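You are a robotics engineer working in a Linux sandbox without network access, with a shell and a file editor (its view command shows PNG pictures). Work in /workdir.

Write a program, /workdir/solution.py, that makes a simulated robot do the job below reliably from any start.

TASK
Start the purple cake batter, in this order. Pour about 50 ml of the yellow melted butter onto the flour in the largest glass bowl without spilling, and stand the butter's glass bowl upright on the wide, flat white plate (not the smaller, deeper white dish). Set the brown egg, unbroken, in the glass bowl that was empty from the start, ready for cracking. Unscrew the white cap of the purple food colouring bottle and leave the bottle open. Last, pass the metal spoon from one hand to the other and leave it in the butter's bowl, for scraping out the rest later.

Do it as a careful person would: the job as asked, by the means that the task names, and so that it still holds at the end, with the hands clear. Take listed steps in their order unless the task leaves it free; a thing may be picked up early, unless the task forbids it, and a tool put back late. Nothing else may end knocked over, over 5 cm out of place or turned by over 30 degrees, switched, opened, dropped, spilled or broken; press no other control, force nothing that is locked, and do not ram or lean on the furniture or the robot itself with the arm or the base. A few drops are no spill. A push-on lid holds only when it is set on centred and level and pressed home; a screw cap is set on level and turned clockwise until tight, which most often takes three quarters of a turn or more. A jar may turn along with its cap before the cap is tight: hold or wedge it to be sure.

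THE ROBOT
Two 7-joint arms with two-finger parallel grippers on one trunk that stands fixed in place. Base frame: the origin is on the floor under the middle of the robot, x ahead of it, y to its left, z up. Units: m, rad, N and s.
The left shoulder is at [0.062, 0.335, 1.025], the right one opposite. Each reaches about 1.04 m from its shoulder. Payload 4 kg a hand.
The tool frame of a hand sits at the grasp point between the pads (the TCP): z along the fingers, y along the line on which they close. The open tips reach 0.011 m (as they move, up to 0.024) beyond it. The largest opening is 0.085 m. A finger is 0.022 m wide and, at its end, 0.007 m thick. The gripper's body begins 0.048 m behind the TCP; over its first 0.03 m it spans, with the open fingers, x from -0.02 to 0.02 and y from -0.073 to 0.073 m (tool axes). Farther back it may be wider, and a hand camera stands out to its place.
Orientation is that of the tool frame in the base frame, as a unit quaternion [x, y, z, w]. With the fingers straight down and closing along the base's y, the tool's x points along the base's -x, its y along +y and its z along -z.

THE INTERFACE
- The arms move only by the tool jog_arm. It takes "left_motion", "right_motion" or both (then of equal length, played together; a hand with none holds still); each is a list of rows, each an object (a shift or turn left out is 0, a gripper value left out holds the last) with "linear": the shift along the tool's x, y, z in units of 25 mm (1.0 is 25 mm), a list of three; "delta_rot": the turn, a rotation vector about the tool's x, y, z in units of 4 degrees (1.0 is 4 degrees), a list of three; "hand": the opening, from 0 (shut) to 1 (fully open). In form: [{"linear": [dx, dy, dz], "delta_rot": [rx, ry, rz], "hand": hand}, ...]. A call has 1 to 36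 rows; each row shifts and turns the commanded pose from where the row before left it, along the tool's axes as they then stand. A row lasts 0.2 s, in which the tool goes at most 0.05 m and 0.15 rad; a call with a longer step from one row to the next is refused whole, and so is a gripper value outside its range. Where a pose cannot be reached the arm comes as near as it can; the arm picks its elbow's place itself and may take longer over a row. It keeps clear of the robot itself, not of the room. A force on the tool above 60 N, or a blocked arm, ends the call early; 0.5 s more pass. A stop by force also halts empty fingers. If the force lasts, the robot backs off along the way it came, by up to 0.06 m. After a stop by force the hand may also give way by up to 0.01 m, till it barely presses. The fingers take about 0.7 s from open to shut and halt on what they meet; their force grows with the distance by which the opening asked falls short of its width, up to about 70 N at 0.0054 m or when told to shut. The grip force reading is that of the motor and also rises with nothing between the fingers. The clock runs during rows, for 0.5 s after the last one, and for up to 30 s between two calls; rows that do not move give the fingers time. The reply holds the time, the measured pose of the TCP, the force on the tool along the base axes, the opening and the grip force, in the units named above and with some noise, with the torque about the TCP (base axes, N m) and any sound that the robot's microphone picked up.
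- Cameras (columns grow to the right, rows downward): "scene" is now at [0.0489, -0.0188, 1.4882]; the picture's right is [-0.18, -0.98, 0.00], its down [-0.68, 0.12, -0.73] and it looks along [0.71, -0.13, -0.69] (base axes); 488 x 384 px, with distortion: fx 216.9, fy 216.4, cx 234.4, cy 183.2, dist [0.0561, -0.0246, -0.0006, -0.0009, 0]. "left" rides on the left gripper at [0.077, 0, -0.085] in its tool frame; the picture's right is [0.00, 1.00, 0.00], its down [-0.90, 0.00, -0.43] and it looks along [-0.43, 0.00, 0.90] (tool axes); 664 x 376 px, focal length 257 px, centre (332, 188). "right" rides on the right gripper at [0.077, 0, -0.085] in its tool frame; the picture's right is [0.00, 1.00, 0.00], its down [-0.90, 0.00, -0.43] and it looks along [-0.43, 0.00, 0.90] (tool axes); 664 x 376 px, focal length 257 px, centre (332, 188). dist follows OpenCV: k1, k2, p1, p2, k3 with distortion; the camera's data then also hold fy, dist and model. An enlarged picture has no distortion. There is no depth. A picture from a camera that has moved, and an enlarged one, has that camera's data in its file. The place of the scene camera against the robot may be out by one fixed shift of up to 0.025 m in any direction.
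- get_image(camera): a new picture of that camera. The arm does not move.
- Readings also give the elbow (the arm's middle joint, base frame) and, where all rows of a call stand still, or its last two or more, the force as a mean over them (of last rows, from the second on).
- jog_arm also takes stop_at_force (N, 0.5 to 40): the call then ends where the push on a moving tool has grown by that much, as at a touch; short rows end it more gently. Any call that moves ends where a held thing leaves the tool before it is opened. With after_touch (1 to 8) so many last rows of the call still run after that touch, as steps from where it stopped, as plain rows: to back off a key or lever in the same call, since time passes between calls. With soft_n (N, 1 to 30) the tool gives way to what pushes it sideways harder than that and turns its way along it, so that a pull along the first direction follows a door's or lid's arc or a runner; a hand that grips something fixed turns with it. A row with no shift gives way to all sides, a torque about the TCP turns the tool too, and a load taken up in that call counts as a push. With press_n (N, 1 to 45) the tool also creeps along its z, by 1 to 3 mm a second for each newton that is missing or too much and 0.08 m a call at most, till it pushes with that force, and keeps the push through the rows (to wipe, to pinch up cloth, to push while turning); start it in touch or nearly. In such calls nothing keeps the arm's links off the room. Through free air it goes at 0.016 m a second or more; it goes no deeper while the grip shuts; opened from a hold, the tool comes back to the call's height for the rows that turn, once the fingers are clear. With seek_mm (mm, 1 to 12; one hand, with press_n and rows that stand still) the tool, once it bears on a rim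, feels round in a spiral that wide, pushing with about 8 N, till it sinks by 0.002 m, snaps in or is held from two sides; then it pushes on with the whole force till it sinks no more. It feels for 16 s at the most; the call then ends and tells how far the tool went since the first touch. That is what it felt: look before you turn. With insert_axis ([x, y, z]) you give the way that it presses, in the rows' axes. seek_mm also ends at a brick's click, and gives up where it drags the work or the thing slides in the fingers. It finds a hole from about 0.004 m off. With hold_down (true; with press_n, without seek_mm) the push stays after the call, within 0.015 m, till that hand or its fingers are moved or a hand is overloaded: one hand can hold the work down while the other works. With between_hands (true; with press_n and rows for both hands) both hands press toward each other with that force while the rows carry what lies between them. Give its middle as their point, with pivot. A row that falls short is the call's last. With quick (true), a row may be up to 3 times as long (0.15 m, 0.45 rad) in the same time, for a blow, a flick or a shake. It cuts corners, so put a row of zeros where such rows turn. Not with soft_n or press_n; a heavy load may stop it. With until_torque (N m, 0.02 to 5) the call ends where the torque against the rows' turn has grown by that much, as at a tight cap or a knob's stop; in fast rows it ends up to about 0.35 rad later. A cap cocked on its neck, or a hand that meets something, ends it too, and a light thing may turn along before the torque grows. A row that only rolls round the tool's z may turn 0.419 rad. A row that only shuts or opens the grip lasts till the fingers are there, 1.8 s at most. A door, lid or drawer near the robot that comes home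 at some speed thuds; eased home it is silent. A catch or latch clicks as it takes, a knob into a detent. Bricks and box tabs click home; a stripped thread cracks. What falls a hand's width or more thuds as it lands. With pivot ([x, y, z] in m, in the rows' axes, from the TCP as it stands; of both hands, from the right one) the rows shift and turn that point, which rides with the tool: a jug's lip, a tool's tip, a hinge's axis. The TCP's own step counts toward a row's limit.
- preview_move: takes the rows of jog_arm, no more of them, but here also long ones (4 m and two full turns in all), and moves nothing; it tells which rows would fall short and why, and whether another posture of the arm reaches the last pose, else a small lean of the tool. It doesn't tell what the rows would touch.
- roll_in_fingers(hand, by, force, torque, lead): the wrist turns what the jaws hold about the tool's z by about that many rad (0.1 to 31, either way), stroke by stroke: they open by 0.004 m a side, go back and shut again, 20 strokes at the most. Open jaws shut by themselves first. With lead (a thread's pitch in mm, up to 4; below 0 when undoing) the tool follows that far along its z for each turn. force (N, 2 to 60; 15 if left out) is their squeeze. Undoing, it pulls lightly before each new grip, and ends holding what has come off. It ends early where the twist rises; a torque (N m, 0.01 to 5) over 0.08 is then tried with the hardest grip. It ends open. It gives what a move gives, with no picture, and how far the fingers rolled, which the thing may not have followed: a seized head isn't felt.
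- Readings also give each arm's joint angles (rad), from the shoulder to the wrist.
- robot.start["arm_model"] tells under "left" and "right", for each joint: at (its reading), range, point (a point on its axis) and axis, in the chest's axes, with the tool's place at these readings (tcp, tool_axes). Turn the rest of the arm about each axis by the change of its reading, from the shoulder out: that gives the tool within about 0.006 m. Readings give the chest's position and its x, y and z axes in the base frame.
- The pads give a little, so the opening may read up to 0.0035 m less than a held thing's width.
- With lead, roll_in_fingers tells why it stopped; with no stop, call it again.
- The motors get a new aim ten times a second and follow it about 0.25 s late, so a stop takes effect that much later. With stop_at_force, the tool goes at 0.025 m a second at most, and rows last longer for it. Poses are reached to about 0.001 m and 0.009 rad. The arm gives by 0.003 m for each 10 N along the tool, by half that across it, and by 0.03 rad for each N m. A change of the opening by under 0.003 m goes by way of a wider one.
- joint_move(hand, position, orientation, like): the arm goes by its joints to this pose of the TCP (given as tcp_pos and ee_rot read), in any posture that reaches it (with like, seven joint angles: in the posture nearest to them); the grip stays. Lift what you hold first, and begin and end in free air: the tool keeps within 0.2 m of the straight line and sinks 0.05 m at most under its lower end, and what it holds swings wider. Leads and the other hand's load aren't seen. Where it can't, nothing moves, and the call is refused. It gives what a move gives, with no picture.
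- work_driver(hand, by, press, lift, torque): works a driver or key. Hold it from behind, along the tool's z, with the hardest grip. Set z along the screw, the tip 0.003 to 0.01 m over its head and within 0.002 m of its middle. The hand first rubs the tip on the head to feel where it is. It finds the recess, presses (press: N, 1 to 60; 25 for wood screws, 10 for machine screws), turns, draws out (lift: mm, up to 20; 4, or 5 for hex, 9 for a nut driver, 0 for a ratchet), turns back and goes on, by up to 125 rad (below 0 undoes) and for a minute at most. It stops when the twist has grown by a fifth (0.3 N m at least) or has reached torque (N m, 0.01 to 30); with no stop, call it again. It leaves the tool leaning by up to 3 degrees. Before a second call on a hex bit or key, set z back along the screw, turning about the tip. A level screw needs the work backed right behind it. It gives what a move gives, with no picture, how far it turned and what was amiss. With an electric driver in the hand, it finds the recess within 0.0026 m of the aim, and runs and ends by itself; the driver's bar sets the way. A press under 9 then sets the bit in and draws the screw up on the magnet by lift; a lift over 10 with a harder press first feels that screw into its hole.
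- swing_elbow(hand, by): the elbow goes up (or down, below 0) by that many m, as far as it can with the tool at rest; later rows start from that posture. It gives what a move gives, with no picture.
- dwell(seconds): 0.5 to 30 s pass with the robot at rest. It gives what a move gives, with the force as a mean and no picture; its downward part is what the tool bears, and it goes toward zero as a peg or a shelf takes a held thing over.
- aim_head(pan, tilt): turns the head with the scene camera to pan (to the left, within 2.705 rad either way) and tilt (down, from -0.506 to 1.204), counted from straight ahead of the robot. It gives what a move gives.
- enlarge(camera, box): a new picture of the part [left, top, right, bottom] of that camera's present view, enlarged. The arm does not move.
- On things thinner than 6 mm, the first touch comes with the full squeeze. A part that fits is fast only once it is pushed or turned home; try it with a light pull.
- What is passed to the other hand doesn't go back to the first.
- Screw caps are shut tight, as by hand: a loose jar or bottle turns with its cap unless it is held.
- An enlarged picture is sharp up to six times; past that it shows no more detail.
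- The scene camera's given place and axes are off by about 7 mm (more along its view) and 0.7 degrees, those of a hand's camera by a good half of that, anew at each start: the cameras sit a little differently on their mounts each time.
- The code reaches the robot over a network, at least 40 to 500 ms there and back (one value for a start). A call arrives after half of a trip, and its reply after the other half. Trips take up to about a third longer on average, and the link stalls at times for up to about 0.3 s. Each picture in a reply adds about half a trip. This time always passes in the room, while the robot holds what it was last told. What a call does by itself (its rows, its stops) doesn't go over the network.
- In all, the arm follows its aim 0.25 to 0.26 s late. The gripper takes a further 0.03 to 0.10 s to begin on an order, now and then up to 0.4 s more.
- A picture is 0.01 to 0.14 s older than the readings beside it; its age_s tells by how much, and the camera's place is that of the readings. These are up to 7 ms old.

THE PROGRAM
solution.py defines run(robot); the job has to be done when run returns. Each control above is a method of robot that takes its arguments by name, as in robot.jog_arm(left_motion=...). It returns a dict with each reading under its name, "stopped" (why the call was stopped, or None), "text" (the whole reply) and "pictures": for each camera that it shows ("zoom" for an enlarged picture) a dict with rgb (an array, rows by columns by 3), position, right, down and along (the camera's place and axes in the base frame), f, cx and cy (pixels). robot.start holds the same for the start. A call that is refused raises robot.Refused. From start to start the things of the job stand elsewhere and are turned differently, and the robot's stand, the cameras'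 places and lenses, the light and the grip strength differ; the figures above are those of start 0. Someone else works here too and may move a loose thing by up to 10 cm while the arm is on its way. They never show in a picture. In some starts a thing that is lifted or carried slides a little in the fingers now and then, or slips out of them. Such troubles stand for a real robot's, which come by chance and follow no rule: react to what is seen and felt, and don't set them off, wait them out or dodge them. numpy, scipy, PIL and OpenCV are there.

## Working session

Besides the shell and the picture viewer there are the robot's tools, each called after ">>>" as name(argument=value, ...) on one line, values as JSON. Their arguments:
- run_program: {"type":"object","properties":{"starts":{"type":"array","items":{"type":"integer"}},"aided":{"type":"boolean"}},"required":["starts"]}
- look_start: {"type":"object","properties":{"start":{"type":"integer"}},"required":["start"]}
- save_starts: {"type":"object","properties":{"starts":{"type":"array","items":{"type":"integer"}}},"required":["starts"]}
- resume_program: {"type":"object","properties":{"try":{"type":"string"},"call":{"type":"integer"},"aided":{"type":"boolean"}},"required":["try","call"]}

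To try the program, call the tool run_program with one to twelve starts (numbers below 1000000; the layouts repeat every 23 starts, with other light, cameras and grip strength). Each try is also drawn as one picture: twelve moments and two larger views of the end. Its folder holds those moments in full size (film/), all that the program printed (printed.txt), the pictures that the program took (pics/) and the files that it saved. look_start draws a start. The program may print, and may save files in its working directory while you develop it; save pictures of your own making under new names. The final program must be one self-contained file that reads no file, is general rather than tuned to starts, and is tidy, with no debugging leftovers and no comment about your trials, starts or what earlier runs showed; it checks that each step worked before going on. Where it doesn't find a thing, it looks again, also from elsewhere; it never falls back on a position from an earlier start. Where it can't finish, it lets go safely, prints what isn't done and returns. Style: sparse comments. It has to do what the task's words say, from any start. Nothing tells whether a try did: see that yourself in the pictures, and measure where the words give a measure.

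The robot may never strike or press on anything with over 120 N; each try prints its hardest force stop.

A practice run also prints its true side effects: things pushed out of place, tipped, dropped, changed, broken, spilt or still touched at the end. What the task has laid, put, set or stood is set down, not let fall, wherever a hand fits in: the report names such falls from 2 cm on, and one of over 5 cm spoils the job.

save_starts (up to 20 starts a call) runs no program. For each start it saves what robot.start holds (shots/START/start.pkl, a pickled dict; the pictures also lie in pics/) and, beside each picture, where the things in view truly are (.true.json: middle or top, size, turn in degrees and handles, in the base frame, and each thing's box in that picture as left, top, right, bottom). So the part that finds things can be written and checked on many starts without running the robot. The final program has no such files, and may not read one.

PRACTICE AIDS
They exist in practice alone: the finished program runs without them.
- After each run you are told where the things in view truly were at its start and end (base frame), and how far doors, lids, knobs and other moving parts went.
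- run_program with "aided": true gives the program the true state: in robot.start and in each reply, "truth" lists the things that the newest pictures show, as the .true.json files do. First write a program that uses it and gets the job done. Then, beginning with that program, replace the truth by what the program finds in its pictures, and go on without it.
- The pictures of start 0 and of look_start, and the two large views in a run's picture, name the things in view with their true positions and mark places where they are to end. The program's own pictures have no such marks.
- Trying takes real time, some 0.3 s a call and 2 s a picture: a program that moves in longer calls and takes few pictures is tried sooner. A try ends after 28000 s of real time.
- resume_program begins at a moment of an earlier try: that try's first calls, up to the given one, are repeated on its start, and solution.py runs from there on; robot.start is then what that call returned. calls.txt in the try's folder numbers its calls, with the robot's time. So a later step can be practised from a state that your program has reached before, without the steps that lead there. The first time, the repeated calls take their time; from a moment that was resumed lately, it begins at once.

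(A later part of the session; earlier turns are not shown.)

```bash
cd /workdir/dev; cat src/a_geom.py src/b_rig.py src/c_view.py
```

```text
"""Start the cake batter: pour the butter, place the egg, open the colouring, hand over the spoon."""
import itertools
from dataclasses import dataclass
from functools import cached_property

import cv2
import numpy as np
from scipy import ndimage
from scipy.optimize import least_squares
from scipy.spatial.distance import cdist
from scipy.spatial.transform import Rotation

X, Y, Z = np.eye(3)
HANDS = ("left", "right")
SIDE = {"left": 1, "right": -1}
OTHER = {"left": "right", "right": "left"}
deg = np.radians


class Trouble(Exception):
    """A step that could not be done."""


# ---------------------------------------------------------------- geometry

def unit(v):
    v = np.asarray(v, float)
    return v / np.linalg.norm(v)


def norm(v):
    return float(np.linalg.norm(v))


def heading(angle):
    return np.array([np.cos(angle), np.sin(angle), 0.0])


def bearing(v):
    return float(np.arctan2(v[1], v[0]))


def wrap(angle):
    return (angle + np.pi) % (2 * np.pi) - np.pi


def at_height(p, z):
    return np.array([p[0], p[1], z])


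def turn(vector):
    return cv2.Rodrigues(np.asarray(vector, float))[0]


def turn_of(matrix):
    return Rotation.from_matrix(matrix).as_rotvec()


def angle_between(a, b):
    return float(np.arccos(np.clip(unit(a) @ unit(b), -1, 1)))


def axes(z, x):
    """Rotation with this z axis and its x axis as near to x as can be."""
    z = unit(z)
    x = unit(x - (x @ z) * z)
    return np.column_stack([x, np.cross(z, x), z])


def downward(yaw, lean=0.0):
    """Fingers down, camera side toward yaw; lean swings the fingertips toward the camera side."""
    return axes(-Z * np.cos(lean) + heading(yaw) * np.sin(lean), heading(yaw) * np.cos(lean) + Z * np.sin(lean))


@dataclass
class Pose:
    p: np.ndarray
    R: np.ndarray

    def __matmul__(self, other):
        return Pose(self.p + self.R @ other.p, self.R @ other.R)

    def inverse(self):
        return Pose(-self.R.T @ self.p, self.R.T)

    def apply(self, points):
        return np.asarray(points) @ self.R.T + self.p

    def place(self, spheres):
        return np.column_stack([self.apply(spheres[:, :3]), spheres[:, 3]])

    def shifted(self, by):
        return Pose(self.p + by, self.R)

    def backed(self, distance):
        return self.shifted(-distance * self.R[:, 2])

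    def raised_to(self, z):
        return Pose(at_height(self.p, z), self.R)

    def turned(self, vector, about=None):
        about = self.p if about is None else about
        R = turn(vector)
        return Pose(about + R @ (self.p - about), R @ self.R)

    def toward(self, other, share):
        return Pose(self.p + share * (other.p - self.p), self.R @ turn(share * turn_of(self.R.T @ other.R)))

    def gap(self, other):
        return norm(other.p - self.p), norm(turn_of(self.R.T @ other.R))


def upright(point, z, yaw=0.0):
    return Pose(at_height(point, z), turn(yaw * Z))


def clearance(spheres, others):
    """The least room between two sets of spheres, each given as rows of x, y, z and radius."""
    return float((cdist(spheres[:, :3], others[:, :3]) - spheres[:, 3:] - others[:, 3]).min(initial=1.0))


def beads(start, end, radius, count):
    return np.column_stack([np.linspace(start, end, count), np.full(count, radius)])


def sample_path(poses, step, step_angle, ease=0):
    """Poses along a polyline, at most one step apart, gathering and losing speed over `ease` rows."""
    lengths = [max(d / step, a / step_angle, 1e-6) for d, a in (u.gap(v) for u, v in zip(poses, poses[1:]))]
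    marks = np.concatenate([[0], np.cumsum(lengths)])
    for count in itertools.count(max(1, int(np.ceil(marks[-1] - 1e-3)))):
        rows = np.arange(1, count + 1)
        speeds = np.minimum(1, np.minimum(rows, rows[::-1]) / (ease + 1))
        if speeds.sum() >= marks[-1] - 1e-3:
            break
    path = []
    for s in np.cumsum(speeds) / speeds.sum() * marks[-1]:
        k = min(np.searchsorted(marks, s, side="right") - 1, len(lengths) - 1)
        path.append(poses[k].toward(poses[k + 1], (s - marks[k]) / lengths[k]))
    return path


class Chain:
    """Kinematics of one arm."""

    def __init__(self, model, chest):
        self.q0 = np.array(model["at"])
        self.low, self.high = np.array(model["range"]).T
        self.points = chest.apply(model["point"])
        self.axes = np.array(model["axis"]) @ chest.R.T
        self.axes /= np.linalg.norm(self.axes, axis=1, keepdims=True)
        tool = np.array(model["tool_axes"])
        self.tool = chest @ Pose(np.array(model["tcp"]), axes(tool[2], tool[0]))
        self.shoulder = self.points[1]
        self.sense = np.sign(self.axes[0, 2])

    def forward(self, q):
        R, t = np.eye(3), np.zeros(3)
        points, directions = np.empty((7, 3)), np.empty((7, 3))
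        for i in range(7):
            points[i], directions[i] = R @ self.points[i] + t, R @ self.axes[i]
            step = turn(directions[i] * (q[i] - self.q0[i]))
            R, t = step @ R, step @ (t - points[i]) + points[i]
        return Pose(t, R) @ self.tool, points, directions

    def solve(self, goal, q):
        """Joint angles near q that reach the goal, or None."""
        q = np.array(q, float)
        for _ in range(15):
            pose, points, directions = self.forward(q)
            error = np.concatenate([goal.p - pose.p, 0.3 * turn_of(goal.R @ pose.R.T)])
            if norm(error) < 0.0015:
                return q
            J = np.vstack([np.cross(directions, pose.p - points).T, 0.3 * directions.T])
            dq = J.T @ np.linalg.solve(J @ J.T + 4e-4 * np.eye(6), error)
            q = np.clip(q + dq * min(1, 0.5 / (np.abs(dq).max() + 1e-9)), self.low, self.high)
        return None

    def links(self, q):
        """Spheres along the upper arm and the forearm."""
        points = self.forward(q)[1]
        return np.vstack([beads(points[1], points[3], 0.055, 9)[2:], beads(points[3], points[5], 0.052, 8)])

    def margin(self, q):
        """Room left to the joints' limits and to a stretched elbow, in rad."""
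        return float(min((q - self.low).min(), (self.high - q).min(), q[3] - 0.15))

    def span(self, pose):
        """From the shoulder to the wrist."""
        return pose.backed(norm(self.tool.p - self.points[5])).p - self.shoulder

    def postures(self, goal):
        """Elbow-up postures that reach the goal, one for each way of the wrist."""
        upper, lower = norm(self.points[3] - self.points[1]), norm(self.points[5] - self.points[3])
        span = self.span(goal)
        reach = norm(span)
        if not abs(upper - lower) + 0.05 < reach < upper + lower:
            return []
        bend = np.arccos((reach ** 2 - upper ** 2 - lower ** 2) / (2 * upper * lower))
        slope = np.arccos(span[2] / reach) - np.arcsin(lower * np.sin(bend) / reach)
        q = np.array([self.sense * bearing(span), slope, 0, bend, 0, 0, 0])
        straight, _, directions = self.forward(q)
        forearm = straight.R[:, 2]
        found = []
        for sign in (1, -1):
            pivot = sign * np.cross(forearm, goal.R[:, 2]) + 1e-6 * directions[5]
            q[4] = np.arctan2(np.cross(directions[5], pivot) @ directions[4], directions[5] @ pivot)
            q[5], q[6] = sign * angle_between(forearm, goal.R[:, 2]), 0
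            bent, _, bent_directions = self.forward(q)
            q[6] = turn_of(goal.R @ bent.R.T) @ bent_directions[6]
            solved = self.solve(goal, np.clip(q, self.low, self.high))
            if solved is not None:
                found.append(solved)
        return found

    def track(self, q, poses):
        """Joint angles along a path of poses, or None where it leaves the arm's reach."""
        track = []
        for pose in poses:
            following = self.solve(pose, q)
            if following is None or np.abs(following - q).max() > 1.0:
                return None
            q = following
            track.append(q)
        return track


# ---------------------------------------------------------------- the robot

FULL_OPENING = 0.085
ROW_SHIFT, ROW_TURN = 0.025, deg(4)
TRUNK = np.vstack([beads([0.02, -0.3, 0.93], [0.02, 0.3, 0.93], 0.11, 9), beads([-0.04, 0, 1.1], [-0.04, 0, 1.5], 0.13, 5)])


def hand_spheres(width):
    """The hand at this opening, with its camera and wrist, in the tool frame."""
    half, tip = width / 2, np.interp(width, [0, 0.042, 0.065, 0.085], [0.024, 0.022, 0.0175, 0.011])
    side = np.array([[x, half + 0.005, tip - z, 0.0075] for x in (-0.005, 0.005) for z in (0.007, 0.016, 0.025, 0.034)]
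                    + [[0, half + 0.013, tip - 0.046, 0.016], [0, half + 0.027, tip - 0.051, 0.017],
                       [0, 0.6 * half + 0.039, -0.048, 0.018], [0, 0.25 * half + 0.049, -0.068, 0.018],
                       [0, 0.55 * half + 0.013, -0.05, 0.019], [0, 0.03, -0.08, 0.025], [0.058, 0.025, -0.151, 0.028]])
    middle = [[0, 0, -0.075, 0.03], [-0.04, 0, -0.1, 0.026], [0.082, 0, -0.097, 0.021], [0.055, 0, -0.11, 0.018]]
    return np.vstack([side, side * [1, -1, 1, 1], middle, beads(-0.115 * Z, -0.155 * Z, 0.042, 3), beads(-0.19 * Z, -0.31 * Z, 0.047, 5)])


class Rig:
    """The robot's controls in terms of poses."""

    def __init__(self, robot):
        self.robot = robot
        self.state = dict(robot.start)
        chest = Pose(np.array(self.state["chest position"]), np.array(self.state["chest axes"]).T)
        self.chain = {hand: Chain(self.state["arm_model"][hand], chest) for hand in HANDS}
        self.asked = dict.fromkeys(HANDS, FULL_OPENING)

    def call(self, name, **arguments):
        try:
            reply = getattr(self.robot, name)(**arguments)
        except self.robot.Refused as refusal:
            raise Trouble(f"{name} was refused: {refusal}") from refusal
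        self.state.update(reply)
        return reply

    def pose(self, hand):
        return Pose(np.array(self.state[hand + "_tcp_pos"]), Rotation.from_quat(self.state[hand + "_ee_rot"]).as_matrix())

    def joints(self, hand):
        return np.array(self.state[hand + "_joint angles"])

    def opening(self, hand):
        return self.state[hand + "_opening"]

    def squeeze(self, hand):
        return self.state[hand + "_grip_force"]

    def gripping(self, hand):
        return self.opening(hand) > self.asked[hand] + 0.0005 and self.squeeze(hand) > 3

    def away(self, hand, point):
        """The heading from the hand's shoulder to a point."""
        return bearing(point - self.chain[hand].shoulder)

    def jog(self, hand, rows, **options):
        return self.call("jog_arm", **{hand + "_motion": rows}, **options)["stopped"]

    def glide(self, hand, *goals, speed=0.2, spin=0.65, ease=1, **options):
        """Goes through the poses on straight lines; returns why the robot stopped early, if it did."""
        path = [self.pose(hand)]
        path += sample_path([*path, *goals], 0.2 * speed, 0.2 * spin, ease)
        steps = [a.inverse() @ b for a, b in zip(path, path[1:])]
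        rows = [{"linear": (s.p / ROW_SHIFT).tolist(), "delta_rot": (turn_of(s.R) / ROW_TURN).tolist()} for s in steps]
        for first in range(0, len(rows), 36):
            stopped = self.jog(hand, rows[first:first + 36], **options)
            if stopped:
                return stopped
        return None

    def move(self, hand, *goals, **options):
        """A glide that has to arrive."""
        for _ in range(2):
            stopped = self.glide(hand, *goals, **options)
            shift, twist = self.pose(hand).gap(goals[-1])
            if stopped or shift > 0.03 or twist > 0.2:
                break
            if shift < 0.0035 and twist < 0.03:
                return
            goals = goals[-1:]
        raise Trouble(f"the {hand} hand did not arrive: {stopped or 'it fell short'}")

    def feel(self, hand, goal, force, speed=0.01):
        """Creeps toward the goal; tells whether the hand met something."""
        return bool(self.glide(hand, goal, speed=speed, ease=0, stop_at_force=force))

    def grip(self, hand, width):
        self.asked[hand] = width
        self.jog(hand, [{"hand": float(np.clip(width / FULL_OPENING, 0, 1))}])

    def wait(self, seconds):
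        self.call("dwell", seconds=seconds)

    def swing(self, hand, goal, like):
        self.call("joint_move", hand=hand, position=goal.p.tolist(),
                  orientation=Rotation.from_matrix(goal.R).as_quat().tolist(), like=list(map(float, like)))


# ---------------------------------------------------------------- pictures

class View:
    """A picture with its camera; mount is the camera's measured offset from its given place."""

    def __init__(self, picture, mount=None, name=None, spheres=()):
        self.picture, self.name = picture, name
        self.rgb = np.asarray(picture["rgb"], np.float32)
        self.given = Pose(np.array(picture["position"]), axes(picture["along"], np.array(picture["right"])))
        self.mount = mount or Pose(np.zeros(3), np.eye(3))
        self.focal = np.array([picture["f"], picture.get("fy", picture["f"])])
        self.centre = np.array([picture["cx"], picture["cy"]]) - 0.5
        self.dist = np.array(picture.get("dist", np.zeros(5)))
        self.size = np.array(self.rgb.shape[1::-1])
        self.spheres = spheres

    @property
    def camera(self):
        return self.given @ self.mount

    def project(self, points):
        local = self.camera.inverse().apply(points)
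        depth = np.maximum(local[..., 2], 1e-3)
        x, y = np.clip(local[..., 0] / depth, -3, 3), np.clip(local[..., 1] / depth, -3, 3)
        k1, k2, p1, p2, k3 = self.dist
        rr = np.minimum(x * x + y * y, 3.0)
        gain = 1 + rr * (k1 + rr * (k2 + rr * k3))
        bent = [x * gain + 2 * p1 * x * y + p2 * (rr + 2 * x * x), y * gain + p1 * (rr + 2 * y * y) + 2 * p2 * x * y]
        return np.stack(bent, -1) * self.focal + self.centre

    def rays(self, pixels):
        flat = (np.reshape(pixels, (-1, 2)) - self.centre) / self.focal
        if self.dist.any():
            flat = cv2.undistortPoints(flat[:, None], np.eye(3), self.dist).reshape(-1, 2)
        rays = np.column_stack([flat, np.ones(len(flat))]) @ self.camera.R.T
        return rays / np.linalg.norm(rays, axis=1, keepdims=True)

    def on_plane(self, pixels, point, normal=Z):
        rays, eye = self.rays(pixels), self.camera.p
        return eye + rays * (((point - eye) @ normal) / (rays @ normal))[:, None]

    def pixel_size(self, point):
        return max(float((point - self.camera.p) @ self.camera.R[:, 2]), 0.02) / self.focal[0]

    @staticmethod
    def read(image, pixels):
        grid = np.asarray(pixels, np.float32)
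        grid = grid.reshape(-1, *grid.shape[-2:])
        values = cv2.remap(image, grid[..., 0], grid[..., 1], cv2.INTER_LINEAR, borderMode=cv2.BORDER_REPLICATE)
        return values.reshape(pixels.shape[:-1] + image.shape[2:])

    @cached_property
    def unhidden(self):
        """1 where the robot itself is not in the way."""
        mask = np.ones(self.rgb.shape[:2], np.float32)
        for *centre, radius in self.spheres:
            ray = np.array(centre) - self.camera.p
            if ray @ self.camera.R[:, 2] > 1.3 * radius and norm(ray) > 0.045:
                outline = self.project(circle(np.array(centre), radius, ray, 16))
                cv2.fillConvexPoly(mask, outline.round().astype(np.int32), 0)
        mask[[0, -1]] = mask[:, [0, -1]] = 0
        return mask

    def shows(self, pixels):
        return self.read(self.unhidden, pixels) > 0.99

    @cached_property
    def smooth(self):
        return np.moveaxis(cv2.GaussianBlur(self.rgb, (0, 0), 0.7), 2, 0)

    @cached_property
    def table_colour(self):
        r, g, b = self.smooth
        table = (r > g) & (g - b > 0.22 * r) & (r - g < 1.2 * (g - b)) & (r > 50)
        return np.median(self.smooth[:, table], 1) if table.sum() > 200 else np.array([220.0, 170, 70])

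    @cached_property
    def plain(self):
        """0 on the yellow table, 1 on white, metal and purple."""
        (r, g, b), (tr, tg, tb) = self.smooth, self.table_colour
        return 1 - np.clip((g - b) / (self.smooth.max(0) + 8) / ((tg - tb) / (tr + 8)), 0, 1.2)

    @cached_property
    def red(self):
        """0 on the table and on grey, above it on the egg, below it on butter."""
        (r, g, b), (tr, tg, tb) = self.smooth, self.table_colour
        return ((r - g) - (tr - tg) / (tg - tb) * (g - b)) / (self.smooth.max(0) + 20)

    @cached_property
    def purple(self):
        r, g, b = self.smooth
        return (b > 1.3 * g + 10) & (r > 1.15 * g + 4) & (r < 1.35 * b)


def circle(centre, radius, normal=Z, count=120):
    frame = axes(normal, X if abs(unit(normal)[0]) < 0.9 else Y)
    angles = np.arange(count) * 2 * np.pi / count
    return centre + radius * (np.outer(np.cos(angles), frame[:, 0]) + np.outer(np.sin(angles), frame[:, 1]))


def lathe(profile, count=40):
    """Points of a solid of revolution from (height, radius) pairs."""
    return np.vstack([circle(height * Z, radius, count=count) for height, radius in profile])


def hull(pixels):
    return pixels[cv2.convexHull(pixels.astype(np.float32), returnPoints=False)[:, 0]]


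def area(polygon):
    following = np.roll(polygon, -1, 0)
    return 0.5 * np.sum(polygon[:, 0] * following[:, 1] - polygon[:, 1] * following[:, 0])


def spaced(polygon, count):
    closed = np.vstack([polygon, polygon[:1]])
    marks = np.concatenate([[0], np.cumsum(np.linalg.norm(np.diff(closed, axis=0), axis=1))])
    at = np.arange(count) / count * marks[-1]
    return np.column_stack([np.interp(at, marks, closed[:, 0]), np.interp(at, marks, closed[:, 1])])


def outward(outline):
    along = np.roll(outline, -1, 0) - np.roll(outline, 1, 0)
    normals = np.column_stack([along[:, 1], -along[:, 0]]) * np.sign(area(outline))
    return normals / (np.linalg.norm(normals, axis=1, keepdims=True) + 1e-9)


def distance_outside(pixels, polygon):
    """Signed distance of pixels from a polygon."""
    sides = np.roll(polygon, -1, 0) - polygon
    offsets = pixels[:, None] - polygon
    share = np.clip(np.sum(offsets * sides, 2) / (np.sum(sides * sides, 1) + 1e-12), 0, 1)
    distances = np.linalg.norm(offsets - share[..., None] * sides, axis=2)
    rows, nearest = np.arange(len(pixels)), distances.argmin(1)
    side = offsets[rows, nearest, 0] * sides[nearest, 1] - offsets[rows, nearest, 1] * sides[nearest, 0]
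    return distances[rows, nearest] * np.sign(side * area(polygon))


def peaks(response, offsets):
    """Place and height of each row's highest value, between samples."""
    rows = np.arange(len(response))
    k = np.clip(np.argmax(response, 1), 1, response.shape[1] - 2)
    a, b, c = response[rows, k - 1], response[rows, k], response[rows, k + 1]
    shift = np.clip(0.5 * (a - c) / np.minimum(a - 2 * b + c, -1e-9), -1, 1)
    return offsets[k] + shift * (offsets[1] - offsets[0]), np.where((b >= a) & (b >= c), b, 0)


def profiles(view, image, outline, reach, width):
    """The image across an outline, in steps of a third of the width (pixels)."""
    normals = outward(outline)
    offsets = np.arange(-reach - 4 * width, reach + 4 * width, width / 3)
    across = view.read(image, outline[:, None] + offsets[:, None] * normals[:, None])
    return ndimage.gaussian_filter1d(across, 2.2, axis=1), offsets, normals


def rim_points(view, centre, radius, normal, reach):
    """Pixels on the dark line of a glass rim, within reach (m) of the given circle."""
    scale = view.pixel_size(centre)
    outline = view.project(circle(centre, radius, normal))
    across, offsets, normals = profiles(view, view.rgb[..., 0], outline, reach / scale, max(0.0013 / scale, 0.9))
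    before, after = np.roll(across, 8, 1), np.roll(across, -8, 1)
    sides = np.minimum(before, after)
    depth = np.where(sides > across, (0.5 * (before + after) - across) / (sides + 25), 0)
    found, strength = peaks(depth[:, 10:-10], offsets[10:-10])
    pixels = outline + found[:, None] * normals
    return pixels[(strength > 0.05) & view.shows(pixels)]


def circle_misses(view, pixels, centre, radius, normal=Z):
    """How far, in m, the rays through these pixels pass by a circle."""
    normal = unit(normal)
    spokes = view.on_plane(pixels, centre, normal) - centre
    lengths = np.linalg.norm(spokes, axis=1)
    across = np.cross(view.rays(pixels), np.cross(normal, spokes))
    across /= np.linalg.norm(across, axis=1, keepdims=True)
    return (lengths - radius) * np.abs(np.sum(across * spokes, 1)) / lengths


def fit_rim(view, rim, x, reaches):
    """Fits rim(x) -> (centre, radius, normal) to a dark rim; returns x and the pixels that agree."""
    x = np.array(x, float)
    tolerance = max(0.0009, 0.7 * view.pixel_size(rim(x)[0]))
    for reach in reaches:
        pixels = rim_points(view, *rim(x), reach)
        if len(pixels) < 20:
            return x, pixels[:0]
        fit = least_squares(lambda v: circle_misses(view, pixels, *rim(v)), x, loss="cauchy",
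                            f_scale=max(reach / 8, tolerance / 2), max_nfev=30)
        x = fit.x
    return x, pixels[np.abs(fit.fun) < tolerance]


def edge_points(view, image, floor, outline, reach, width, wanted=True):
    """Pixels within reach of an outline where the image falls off outward."""
    across, offsets, normals = profiles(view, image, outline, reach, width)
    fall = np.roll(across, 4, 1) - np.roll(across, -4, 1)
    shift, strength = peaks(fall[:, 10:-10], offsets[10:-10])
    return (outline + shift[:, None] * normals)[wanted & view.shows(outline) & (strength > floor)]


def fit_outline(view, image, floor, outlines, x, place, reaches):
    """Fits outlines(x) -> polygons to where the image falls off; returns x and the share that agrees."""
    x, scale = np.array(x, float), view.pixel_size(place)
    tolerance = max(0.001, 0.8 * scale)
    for reach in reaches:
        polygons, edges, sought = outlines(x), [], 0
        for polygon in polygons:
            outline = spaced(polygon, 100 // len(polygons))
            free = np.min([distance_outside(outline, other) for other in polygons], 0) > -1.5
            edges.append(edge_points(view, image, floor, outline, reach / scale, max(0.0006 / scale, 1), free))
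            sought += np.sum(free & view.shows(outline))
        pixels = np.vstack(edges)
        if len(pixels) < 15:
            return x, 0.0
        fit = least_squares(lambda v: np.min([distance_outside(pixels, polygon) for polygon in outlines(v)], 0) * scale,
                            x, loss="cauchy", f_scale=max(reach / 5, tolerance / 2), x_scale="jac", max_nfev=15)
        x = fit.x
    return x, np.sum(np.abs(fit.fun) < tolerance) / max(sought, 50)


class Plan:
    """A view laid flat on a level plane."""
    CELL = 0.002

    def __init__(self, view, height, near, span):
        xs, ys = (np.arange(c - s, c + s, self.CELL) for c, s in zip(near, np.broadcast_to(span, 2)))
        self.points = np.stack([*np.meshgrid(xs, ys, indexing="ij"), np.full((len(xs), len(ys)), height)], -1)
        self.view, self.pixels = view, view.project(self.points)
        self.seen = view.shows(self.pixels).astype(np.float32)

    def read(self, image):
        return self.view.read(image, self.pixels)

    def mean(self, flat, inner, outer, least=0.55):
        """The mean over a ring about each point; nan where too little of the ring is seen."""
        size = int(outer / self.CELL) + 1
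        radii = np.hypot(*np.mgrid[-size:size + 1, -size:size + 1]) * self.CELL
        ring = ((radii >= inner) & (radii <= outer)).astype(np.float32)
        total, weight = (cv2.filter2D(a, -1, ring / ring.sum(), borderType=cv2.BORDER_CONSTANT)
                         for a in (flat * self.seen, self.seen))
        return np.where(weight > least, total / np.maximum(weight, least), np.nan)

    def best(self, score, count, floor):
        score = np.nan_to_num(score, nan=-9)
        rows, columns = np.nonzero((score == ndimage.maximum_filter(score, 15)) & (score > floor))
        order = np.argsort(-score[rows, columns])[:count]
        return self.points[rows[order], columns[order]]
```

```bash
cd /workdir/dev; cat src/d_things.py
```

```text
# ---------------------------------------------------------------- the things

TABLE_HEIGHT = 0.85
WORKTOP = (np.array([0.62, 0.0]), np.array([0.45, 0.8]))
RIMS = {"butter": (0.0595, 0.056), "empty": (0.0683, 0.060), "mixing": (0.0986, 0.089)}
BOWL_FLOOR = 0.004
# Inside the butter's bowl: depth under the rim, and radius there.
DEPTHS, RADII = np.array([[0, 58], [12, 55.5], [24, 52], [35, 46.9], [43, 41], [49, 33], [52, 22]]).T / 1000
PLATE_RADIUS, PLATE_HEIGHT, PLATE_FLOOR = 0.099, 0.019, 0.007
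EGG_WIDTH, EGG_LENGTH = 0.043, 0.057
EGG = lathe([(t * EGG_LENGTH / 2 + 0.002, EGG_WIDTH / 2 * np.sqrt(1 - t * t) * (0.995 - 0.11 * t))
             for t in np.sin(np.linspace(-1.5, 1.5, 17))], 28)
BOTTLE = lathe([(0.001, 0.015), (0.004, 0.0165), (0.066, 0.0165), (0.073, 0.0145), (0.079, 0.011)])
OVER_LABEL = lathe([(0.044, 0.0165), (0.054, 0.0165), (0.064, 0.0165), (0.074, 0.014)], 24)
CAP_FOOT, CAP_HEIGHT, CAP_RADIUS = 0.083, 0.016, 0.012
CAP = lathe([(0, CAP_RADIUS), (CAP_HEIGHT - 0.001, CAP_RADIUS), (CAP_HEIGHT, CAP_RADIUS - 0.001)])
# Along the spoon, half its width there, and the height of its edge as it lies.
SPOON_SIDE = np.array([[-94.5, 2, 2], [-90, 5.3, 2.5], [-60, 5.5, 6], [-20, 4, 10], [15, 3, 15], [27, 3.5, 15],
                       [33, 7, 12], [40, 14, 11.5], [50, 18, 11], [60, 19.5, 11], [70, 18, 11], [80, 14.5, 11],
                       [90, 8, 11], [94.5, 3, 11]]) / 1000
SPOON = np.vstack([SPOON_SIDE, SPOON_SIDE[::-1] * [1, -1, 1]])
SPOON_SCOOP = 0.062


def spoon_edge(along):
    return np.column_stack([along] + [np.interp(along, SPOON_SIDE[:, 0], SPOON_SIDE[:, k]) for k in (1, 2)])


def ring(height, radius, size):
    points = circle(height * Z, radius, count=int(5 * radius / size) + 1)
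    return np.column_stack([points, np.full(len(points), size)])


def bowl_spheres(radius, height):
    return np.vstack([ring(height - 0.005, radius - 0.003, 0.007), ring(0.6 * height, 0.93 * radius - 0.01, 0.013),
                      ring(0.3 * height, 0.78 * radius - 0.011, 0.014), ring(0.013, 0.3 * radius, 0.014)])


SOLIDS = {
    **{name: bowl_spheres(*rim) for name, rim in RIMS.items()},
    "plate": np.vstack([ring(0.008, 0.091, 0.012), ring(-0.013, 0.066, 0.024), ring(-0.02, 0.028, 0.03)]),
    "egg": beads(-0.004 * Z, 0.009 * Z, 0.023, 2),
    "bottle": beads(0.014 * Z, 0.085 * Z, 0.018, 7),
    "cap": beads(0.008 * Z, 0.008 * Z, 0.014, 1),
    "spoon": np.array([[x, 0, z - 0.002, max(y, 0.007)] for x, y, z in spoon_edge(np.linspace(-0.09, 0.085, 18))]),
}


def region(near, span):
    return WORKTOP if near is None else (near[:2], span)


def within(point, near):
    centre, span = region(near, 0.2)
    return bool(np.all(np.abs(point[:2] - centre) < span))


def best_of(found, least):
    """The (score, pose) with the highest score, if that is high enough."""
    return max((f for f in found if f[0] > least), key=lambda f: f[0], default=None)


def seen_values(view, image, points):
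    pixels = view.project(points)
    return view.read(image, pixels)[view.shows(pixels)]


def looks_like(view, name, rim, expected):
    """Whether the table shows through the glass, and the butter where it should."""
    radius, height = RIMS[name]
    if name == "mixing":
        points = circle(rim, 0.88 * radius)
    else:
        points = np.vstack([circle(rim - (height - 0.012) * Z, r, count=30) for r in (0.01, 0.02, 0.03)])
    red, plain = seen_values(view, view.red, points), seen_values(view, view.plain, points)
    if len(red) < 15:
        return expected and name != "mixing"
    return np.percentile(plain, 30) < 0.6 or name == "butter" and np.percentile(red, 25) < -0.04


def find_rim(view, name, floor, near=None, slack=0.014):
    """The centre of a glass bowl's rim and the pixels on it."""
    radius, height = RIMS[name]
    dark = view.smooth[0]
    width = 2 * int(min(0.003 / view.pixel_size(at_height(region(near, 0)[0], floor)), 15) + 1.5) + 1
    bright = cv2.morphologyEx(dark, cv2.MORPH_CLOSE, np.ones((width, width), np.uint8))
    lines = np.minimum((bright - dark) / (bright + 25), 0.2)
    found = []
    for level in floor + height + np.linspace(-0.7 * slack, 0.7 * slack, 3):
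        plan = Plan(view, level, *region(near, radius + 0.16))
        flat = plan.read(lines)
        score = plan.mean(flat, radius - 0.0025, radius + 0.0025, 0.4) - plan.mean(flat, radius + 0.007, radius + 0.011, 0.3)
        for guess in plan.best(score, 3, 0.01):
            centre, pixels = fit_rim(view, lambda x: (x, radius, Z), guess, (0.008, 0.004, 0.003))
            level_fits = abs(centre[2] - floor - height) < slack + 0.004
            if len(pixels) > 50 and level_fits and looks_like(view, name, centre, near is not None):
                found.append((centre, pixels))
    return max(found, key=lambda f: len(f[1]), default=None)


def find_bowl(view, name, floor_at, near):
    """The pose of an upright bowl's foot; floor_at tells the height that it stands on at a place."""
    radius, height = RIMS[name]
    found = find_rim(view, name, floor_at(region(near, 0)[0]), near)
    if found is None:
        return None
    centre, pixels = found
    floor = floor_at(centre)
    fit = least_squares(lambda x: circle_misses(view, pixels, at_height(x, floor + height), radius), centre[:2])
    return len(pixels), upright(fit.x, floor)


def find_plate(view, table, near):
    plan = Plan(view, table + PLATE_HEIGHT, *region(near, 0.28))
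    flat = plan.read(view.plain)
    white = flat * (plan.read(view.smooth[1]) > 0.55 * view.table_colour[1]) * (np.abs(plan.read(view.red)) < 0.16)
    score = plan.mean(white, 0.075, 0.094, 0.4) - plan.mean(flat, 0.105, 0.115, 0.35)
    found = []
    for guess in plan.best(score, 3, 0.3):
        def edge(x, by=0.0):
            return view.project(circle(at_height(x, guess[2]), PLATE_RADIUS + by, count=60))

        x, support = fit_outline(view, view.plain, 0.15, lambda x: [edge(x)], guess[:2], guess, (0.01, 0.005))
        inner, outer = edge(x, -0.005), edge(x, 0.005)
        seen = view.shows(inner) & view.shows(outer)
        falls = np.sum((view.read(view.plain, inner) - view.read(view.plain, outer) > 0.25) & seen)
        if falls > 0.6 * max(seen.sum(), 24):
            found.append((falls / len(inner) + support, upright(x, table)))
    return best_of(found, 0.75)


def blobs(mask, least):
    count, _, stats, centres = cv2.connectedComponentsWithStats(mask.astype(np.uint8))
    return [(centres[k], stats[k, cv2.CC_STAT_AREA]) for k in range(1, count) if stats[k, cv2.CC_STAT_AREA] >= least]


def egg_pose(x, floor):
    """An egg that stands (x, y) or lies (x, y, heading)."""
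    if len(x) == 2:
        return upright(x, floor + EGG_LENGTH / 2 - 0.002)
    return Pose(at_height(x, floor + EGG_WIDTH / 2), axes(heading(x[2]), Z))


def find_egg(view, floor_at, near):
    brown = (view.red > 0.13) & (view.smooth[2] < 1.1 * view.smooth[1]) & (view.smooth[0] > 45)
    found = []
    for pixel, size in blobs(ndimage.binary_opening(brown, iterations=2), 40):
        guess = view.on_plane(pixel, (floor_at(WORKTOP[0]) + 0.025) * Z)[0]
        if not (within(guess, near) and 0.3 < size / abs(area(hull(view.project(EGG + guess)))) < 1.7):
            continue
        floor = floor_at(guess)
        stood = near is None or near[2] > floor + 0.024
        doubt = 0.08 if angle_between(view.camera.p - guess, Z) < deg(24) else 0.3
        for start in [guess[:2]] + [[*guess[:2], a] for a in np.arange(4) * np.pi / 2]:
            x, support = fit_outline(view, np.minimum(view.red, 0.3), 0.04,
                                     lambda x: [hull(view.project(egg_pose(x, floor).apply(EGG)))],
                                     start, guess, (0.008, 0.004, 0.003))
            as_before = (len(x) == 2) == stood
            found.append((support + doubt * (as_before and support > 0.55), egg_pose(x, floor)))
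            if as_before and support > 0.85:
                break
    return best_of(found, 0.55)


def find_bottle(view, table, near, capped):
    """The pose of the purple bottle's foot."""
    parts = [BOTTLE, CAP + CAP_FOOT * Z] if capped else [BOTTLE]
    mask = ndimage.binary_opening(view.purple)
    darkness = np.clip(1 - view.smooth[1] / view.table_colour[1], 0, 1).astype(np.float32)
    purple = darkness * ndimage.binary_dilation(mask, iterations=4)
    standing_out = 0.6 * view.plain + 0.4 * purple
    shifts = np.column_stack([np.mgrid[-0.036:0.037:0.003, -0.036:0.037:0.003].reshape(2, -1).T, np.zeros(25 * 25)])

    def covered(image, feet, points):
        pixels = view.project(feet[:, None] + points * [0.85, 0.85, 1])
        return np.mean(np.where(view.shows(pixels), view.read(image, pixels), 0.45), 1)

    found = []
    for pixel, size in blobs(mask, 25):
        guess = view.on_plane(pixel, (table + 0.058) * Z)[0]
        if not (within(guess, near) and 1.2e-4 < size * view.pixel_size(guess) ** 2 < 5e-3):
            continue
        feet = at_height(guess, table) + shifts
        facing = OVER_LABEL[OVER_LABEL[:, :2] @ (view.camera.p - guess)[:2] > 0]
        foot = feet[np.argmax(covered(purple, feet, facing) + covered(standing_out, feet, np.vstack(parts)[::3]))]
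        x, support = fit_outline(view, standing_out, 0.1,
                                 lambda x: [hull(view.project(part + at_height(x, table))) for part in parts],
                                 foot[:2], guess, (0.005, 0.003, 0.002))
        found.append((support, upright(x, table)))
    return best_of(found, 0.35)


def whiteness(view, foot):
    """How much of a cap standing on this point shows white."""
    red, green, blue = np.moveaxis(seen_values(view, view.rgb, foot + CAP * [0.5, 0.5, 0.6] + 0.004 * Z), -1, 0)
    white = (np.minimum(np.minimum(red, green), blue) > 0.72 * np.maximum(red, blue)) & (green > 0.45 * view.table_colour[1])
    return white.mean() if len(white) > 20 else np.nan


def find_spoon(view, table, near):
    """The pose of the lying spoon: its middle on the table, x toward its scoop."""
    plan = Plan(view, table + 0.011, *region(near, 0.26))
    flat = plan.read(view.plain)
    angles = np.arange(180) * 2 * np.pi / 180
    turns = np.array([turn(a * Z) for a in angles])
    line = spoon_edge(np.linspace(-0.085, 0.015, 20)) * [1, 0, 1] - [SPOON_SCOOP, 0, 0.011]
    guesses = []
    for scoop in plan.best(plan.mean(flat, 0, 0.014) - plan.mean(flat, 0.036, 0.044, 0.4), 10, 0.15):
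        pixels = [view.project(scoop + np.einsum("aij,nj->ani", turns, line + side * Y)) for side in (0, -0.011, 0.011)]
        middle, left, right = (view.read(view.plain, p) for p in pixels)
        score = np.mean(np.clip(middle - np.maximum(left, right), 0, 0.5) * view.shows(pixels[0]), 1)
        angle = angles[score.argmax()]
        guesses.append((score.max(), [*(scoop - SPOON_SCOOP * heading(angle))[:2], angle]))
    found = []
    for score, guess in sorted(guesses, key=lambda g: -g[0])[:3]:
        if score > 0.06:
            x, support = fit_outline(view, view.plain, 0.1, lambda x: [view.project(upright(x, table, x[2]).apply(SPOON))],
                                     guess, at_height(guess, table), (0.005, 0.004, 0.003))
            found.append((support, upright(x, table, x[2])))
    return best_of(found, 0.5)


def match_spoon(view, guess, frame, spans):
    """The spoon near a guess, shifted along the frame's x and z and turned about its y by up to these spans."""
    edge = spoon_edge(np.linspace(-0.088, 0.09, 30))
    inner, outer = (np.vstack([edge + by * Y, (edge + by * Y) * [1, -1, 1]]) for by in (-0.0022, 0.0022))
    points = (frame.inverse() @ guess).apply(np.vstack([inner, outer]))
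    best, score = np.zeros(3), 0.0
    for reach, step in ((np.array(spans), np.array([0.003, 0.003, 0.03])), (np.array([0.003, 0.003, 0.03]), np.array([0.001, 0.001, 0.008]))):
        xs, zs, angles = (b + np.arange(-r, r + s / 2, s) for b, r, s in zip(best, reach, step))
        shifts = np.array([[x, 0, z] for x in xs for z in zs])
        score = -1.0
        for angle in angles:
            pixels = view.project(frame.apply(points @ turn(angle * Y).T + shifts[:, None]))
            colours, seen = np.split(view.read(view.rgb, pixels), 2, 1), np.logical_and(*np.split(view.shows(pixels), 2, 1))
            contrast = np.minimum(np.abs(colours[0] - colours[1]).max(-1) / (0.25 * view.table_colour[0]), 1)
            scores = (np.sum(contrast * seen, 1) + 0.3 * 10) / (seen.sum(1) + 10)
            if scores.max() > score:
                score, found = scores.max(), np.array([*shifts[scores.argmax(), ::2], angle])
        best = found
    return best_of([(score, frame @ Pose(best[0] * X + best[1] * Z, turn(best[2] * Y)) @ frame.inverse() @ guess)], 0.55)


def match_bowl(view, guess):
    """The butter's bowl near a guess, at any tilt."""
    radius, height = RIMS["butter"]

    def top(x):
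        return guess @ Pose(height * Z + x[:3], turn([x[3], x[4], 0]))

    found = []
    for reaches in ((0.005, 0.003, 0.002), (0.02, 0.012, 0.006, 0.003, 0.002)):
        x, pixels = fit_rim(view, lambda x: (top(x).p, radius, top(x).R[:, 2]), np.zeros(5), reaches)
        found.append((len(pixels), top(x) @ Pose(-height * Z, np.eye(3))))
    return best_of(found, 40)


def gauge_butter(view, bowl):
    """The ml of butter in its level bowl, from the width of the surface; None where that does not show."""
    rim = bowl.apply(RIMS["butter"][1] * Z)

    def surface(x, wider=0.0):
        return rim + x * [1, 1, -1], np.interp(x[2], DEPTHS, RADII) + wider

    def contrast(x):
        inner, outer = (view.project(circle(*surface(x, wider))) for wider in (-0.0012, 0.0012))
        return np.mean(np.clip(view.read(view.red, outer) - view.read(view.red, inner), 0, 0.08) * view.shows(outer))

    x = max(np.outer(np.arange(0.02, DEPTHS[-1], 0.0003), Z), key=contrast)
    scale = view.pixel_size(surface(x)[0])
    for reach in (0.004, 0.002):
        outline = view.project(circle(*surface(x)))
        pixels = edge_points(view, -view.red, 0.025, outline, reach / scale, max(0.0004 / scale, 1))
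        if len(pixels) < 30:
            return None
        fit = least_squares(lambda v: circle_misses(view, pixels, *surface(v)), x, loss="cauchy", f_scale=reach / 8)
        x = fit.x
    return butter_under(x[2]) if np.sum(np.abs(fit.fun) < 0.0005) > 30 else None


def butter_under(depth, tilt=0.0):
    """The ml that the bowl holds up to a surface that lies this far under its lip, at this tilt."""
    depths = np.linspace(0, DEPTHS[-1], 400)
    radii = np.interp(depths, DEPTHS, RADII)
    reach = np.clip((RADII[0] - (depths * np.cos(tilt) - depth) / max(np.sin(tilt), 1e-9)) / radii, -1, 1)
    return float(np.mean(radii ** 2 * (np.arccos(reach) - reach * np.sqrt(1 - reach ** 2))) * DEPTHS[-1] * 1e6)


def tilt_that_leaves(ml):
    tilts = deg(np.arange(80, 5, -1.0))
    return float(np.interp(ml, [butter_under(0, tilt) for tilt in tilts], tilts))


def calibrate(sightings):
    """The table's height and each camera's offset, from (view, bowl, centre, pixels) of rims seen from several sides."""
    cameras = sorted({view.name for view, *_ in sightings})
    bowls = sorted({bowl for _, bowl, *_ in sightings})
    places = [np.mean([c[:2] for _, b, c, _ in sightings if b == bowl], 0) for bowl in bowls]
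    spread = np.concatenate([[0.02] * 3 + [0.012] * 3 if c == "scene" else [0.004] * 3 + [0.007] * 3 for c in cameras])

    def unpack(x):
        mounts = {c: Pose(m[:3], turn(m[3:])) for c, m in zip(cameras, x[1:1 + len(spread)].reshape(-1, 6))}
        return x[0], mounts, dict(zip(bowls, x[1 + len(spread):].reshape(-1, 2)))

    def misses(x):
        height, mounts, centres = unpack(x)
        found = []
        for view, bowl, _, pixels in sightings:
            view.mount = mounts[view.name]
            radius, rise = RIMS[bowl]
            found.append(circle_misses(view, pixels[::2], at_height(centres[bowl], height + rise), radius) / 0.0006)
        return np.concatenate(found + [x[1:1 + len(spread)] / spread, [(height - TABLE_HEIGHT) / 0.001]])

    start = np.concatenate([[TABLE_HEIGHT], 0 * spread, *places])
    return unpack(least_squares(misses, start, loss="soft_l1", x_scale="jac", max_nfev=60).x)[:2]
```

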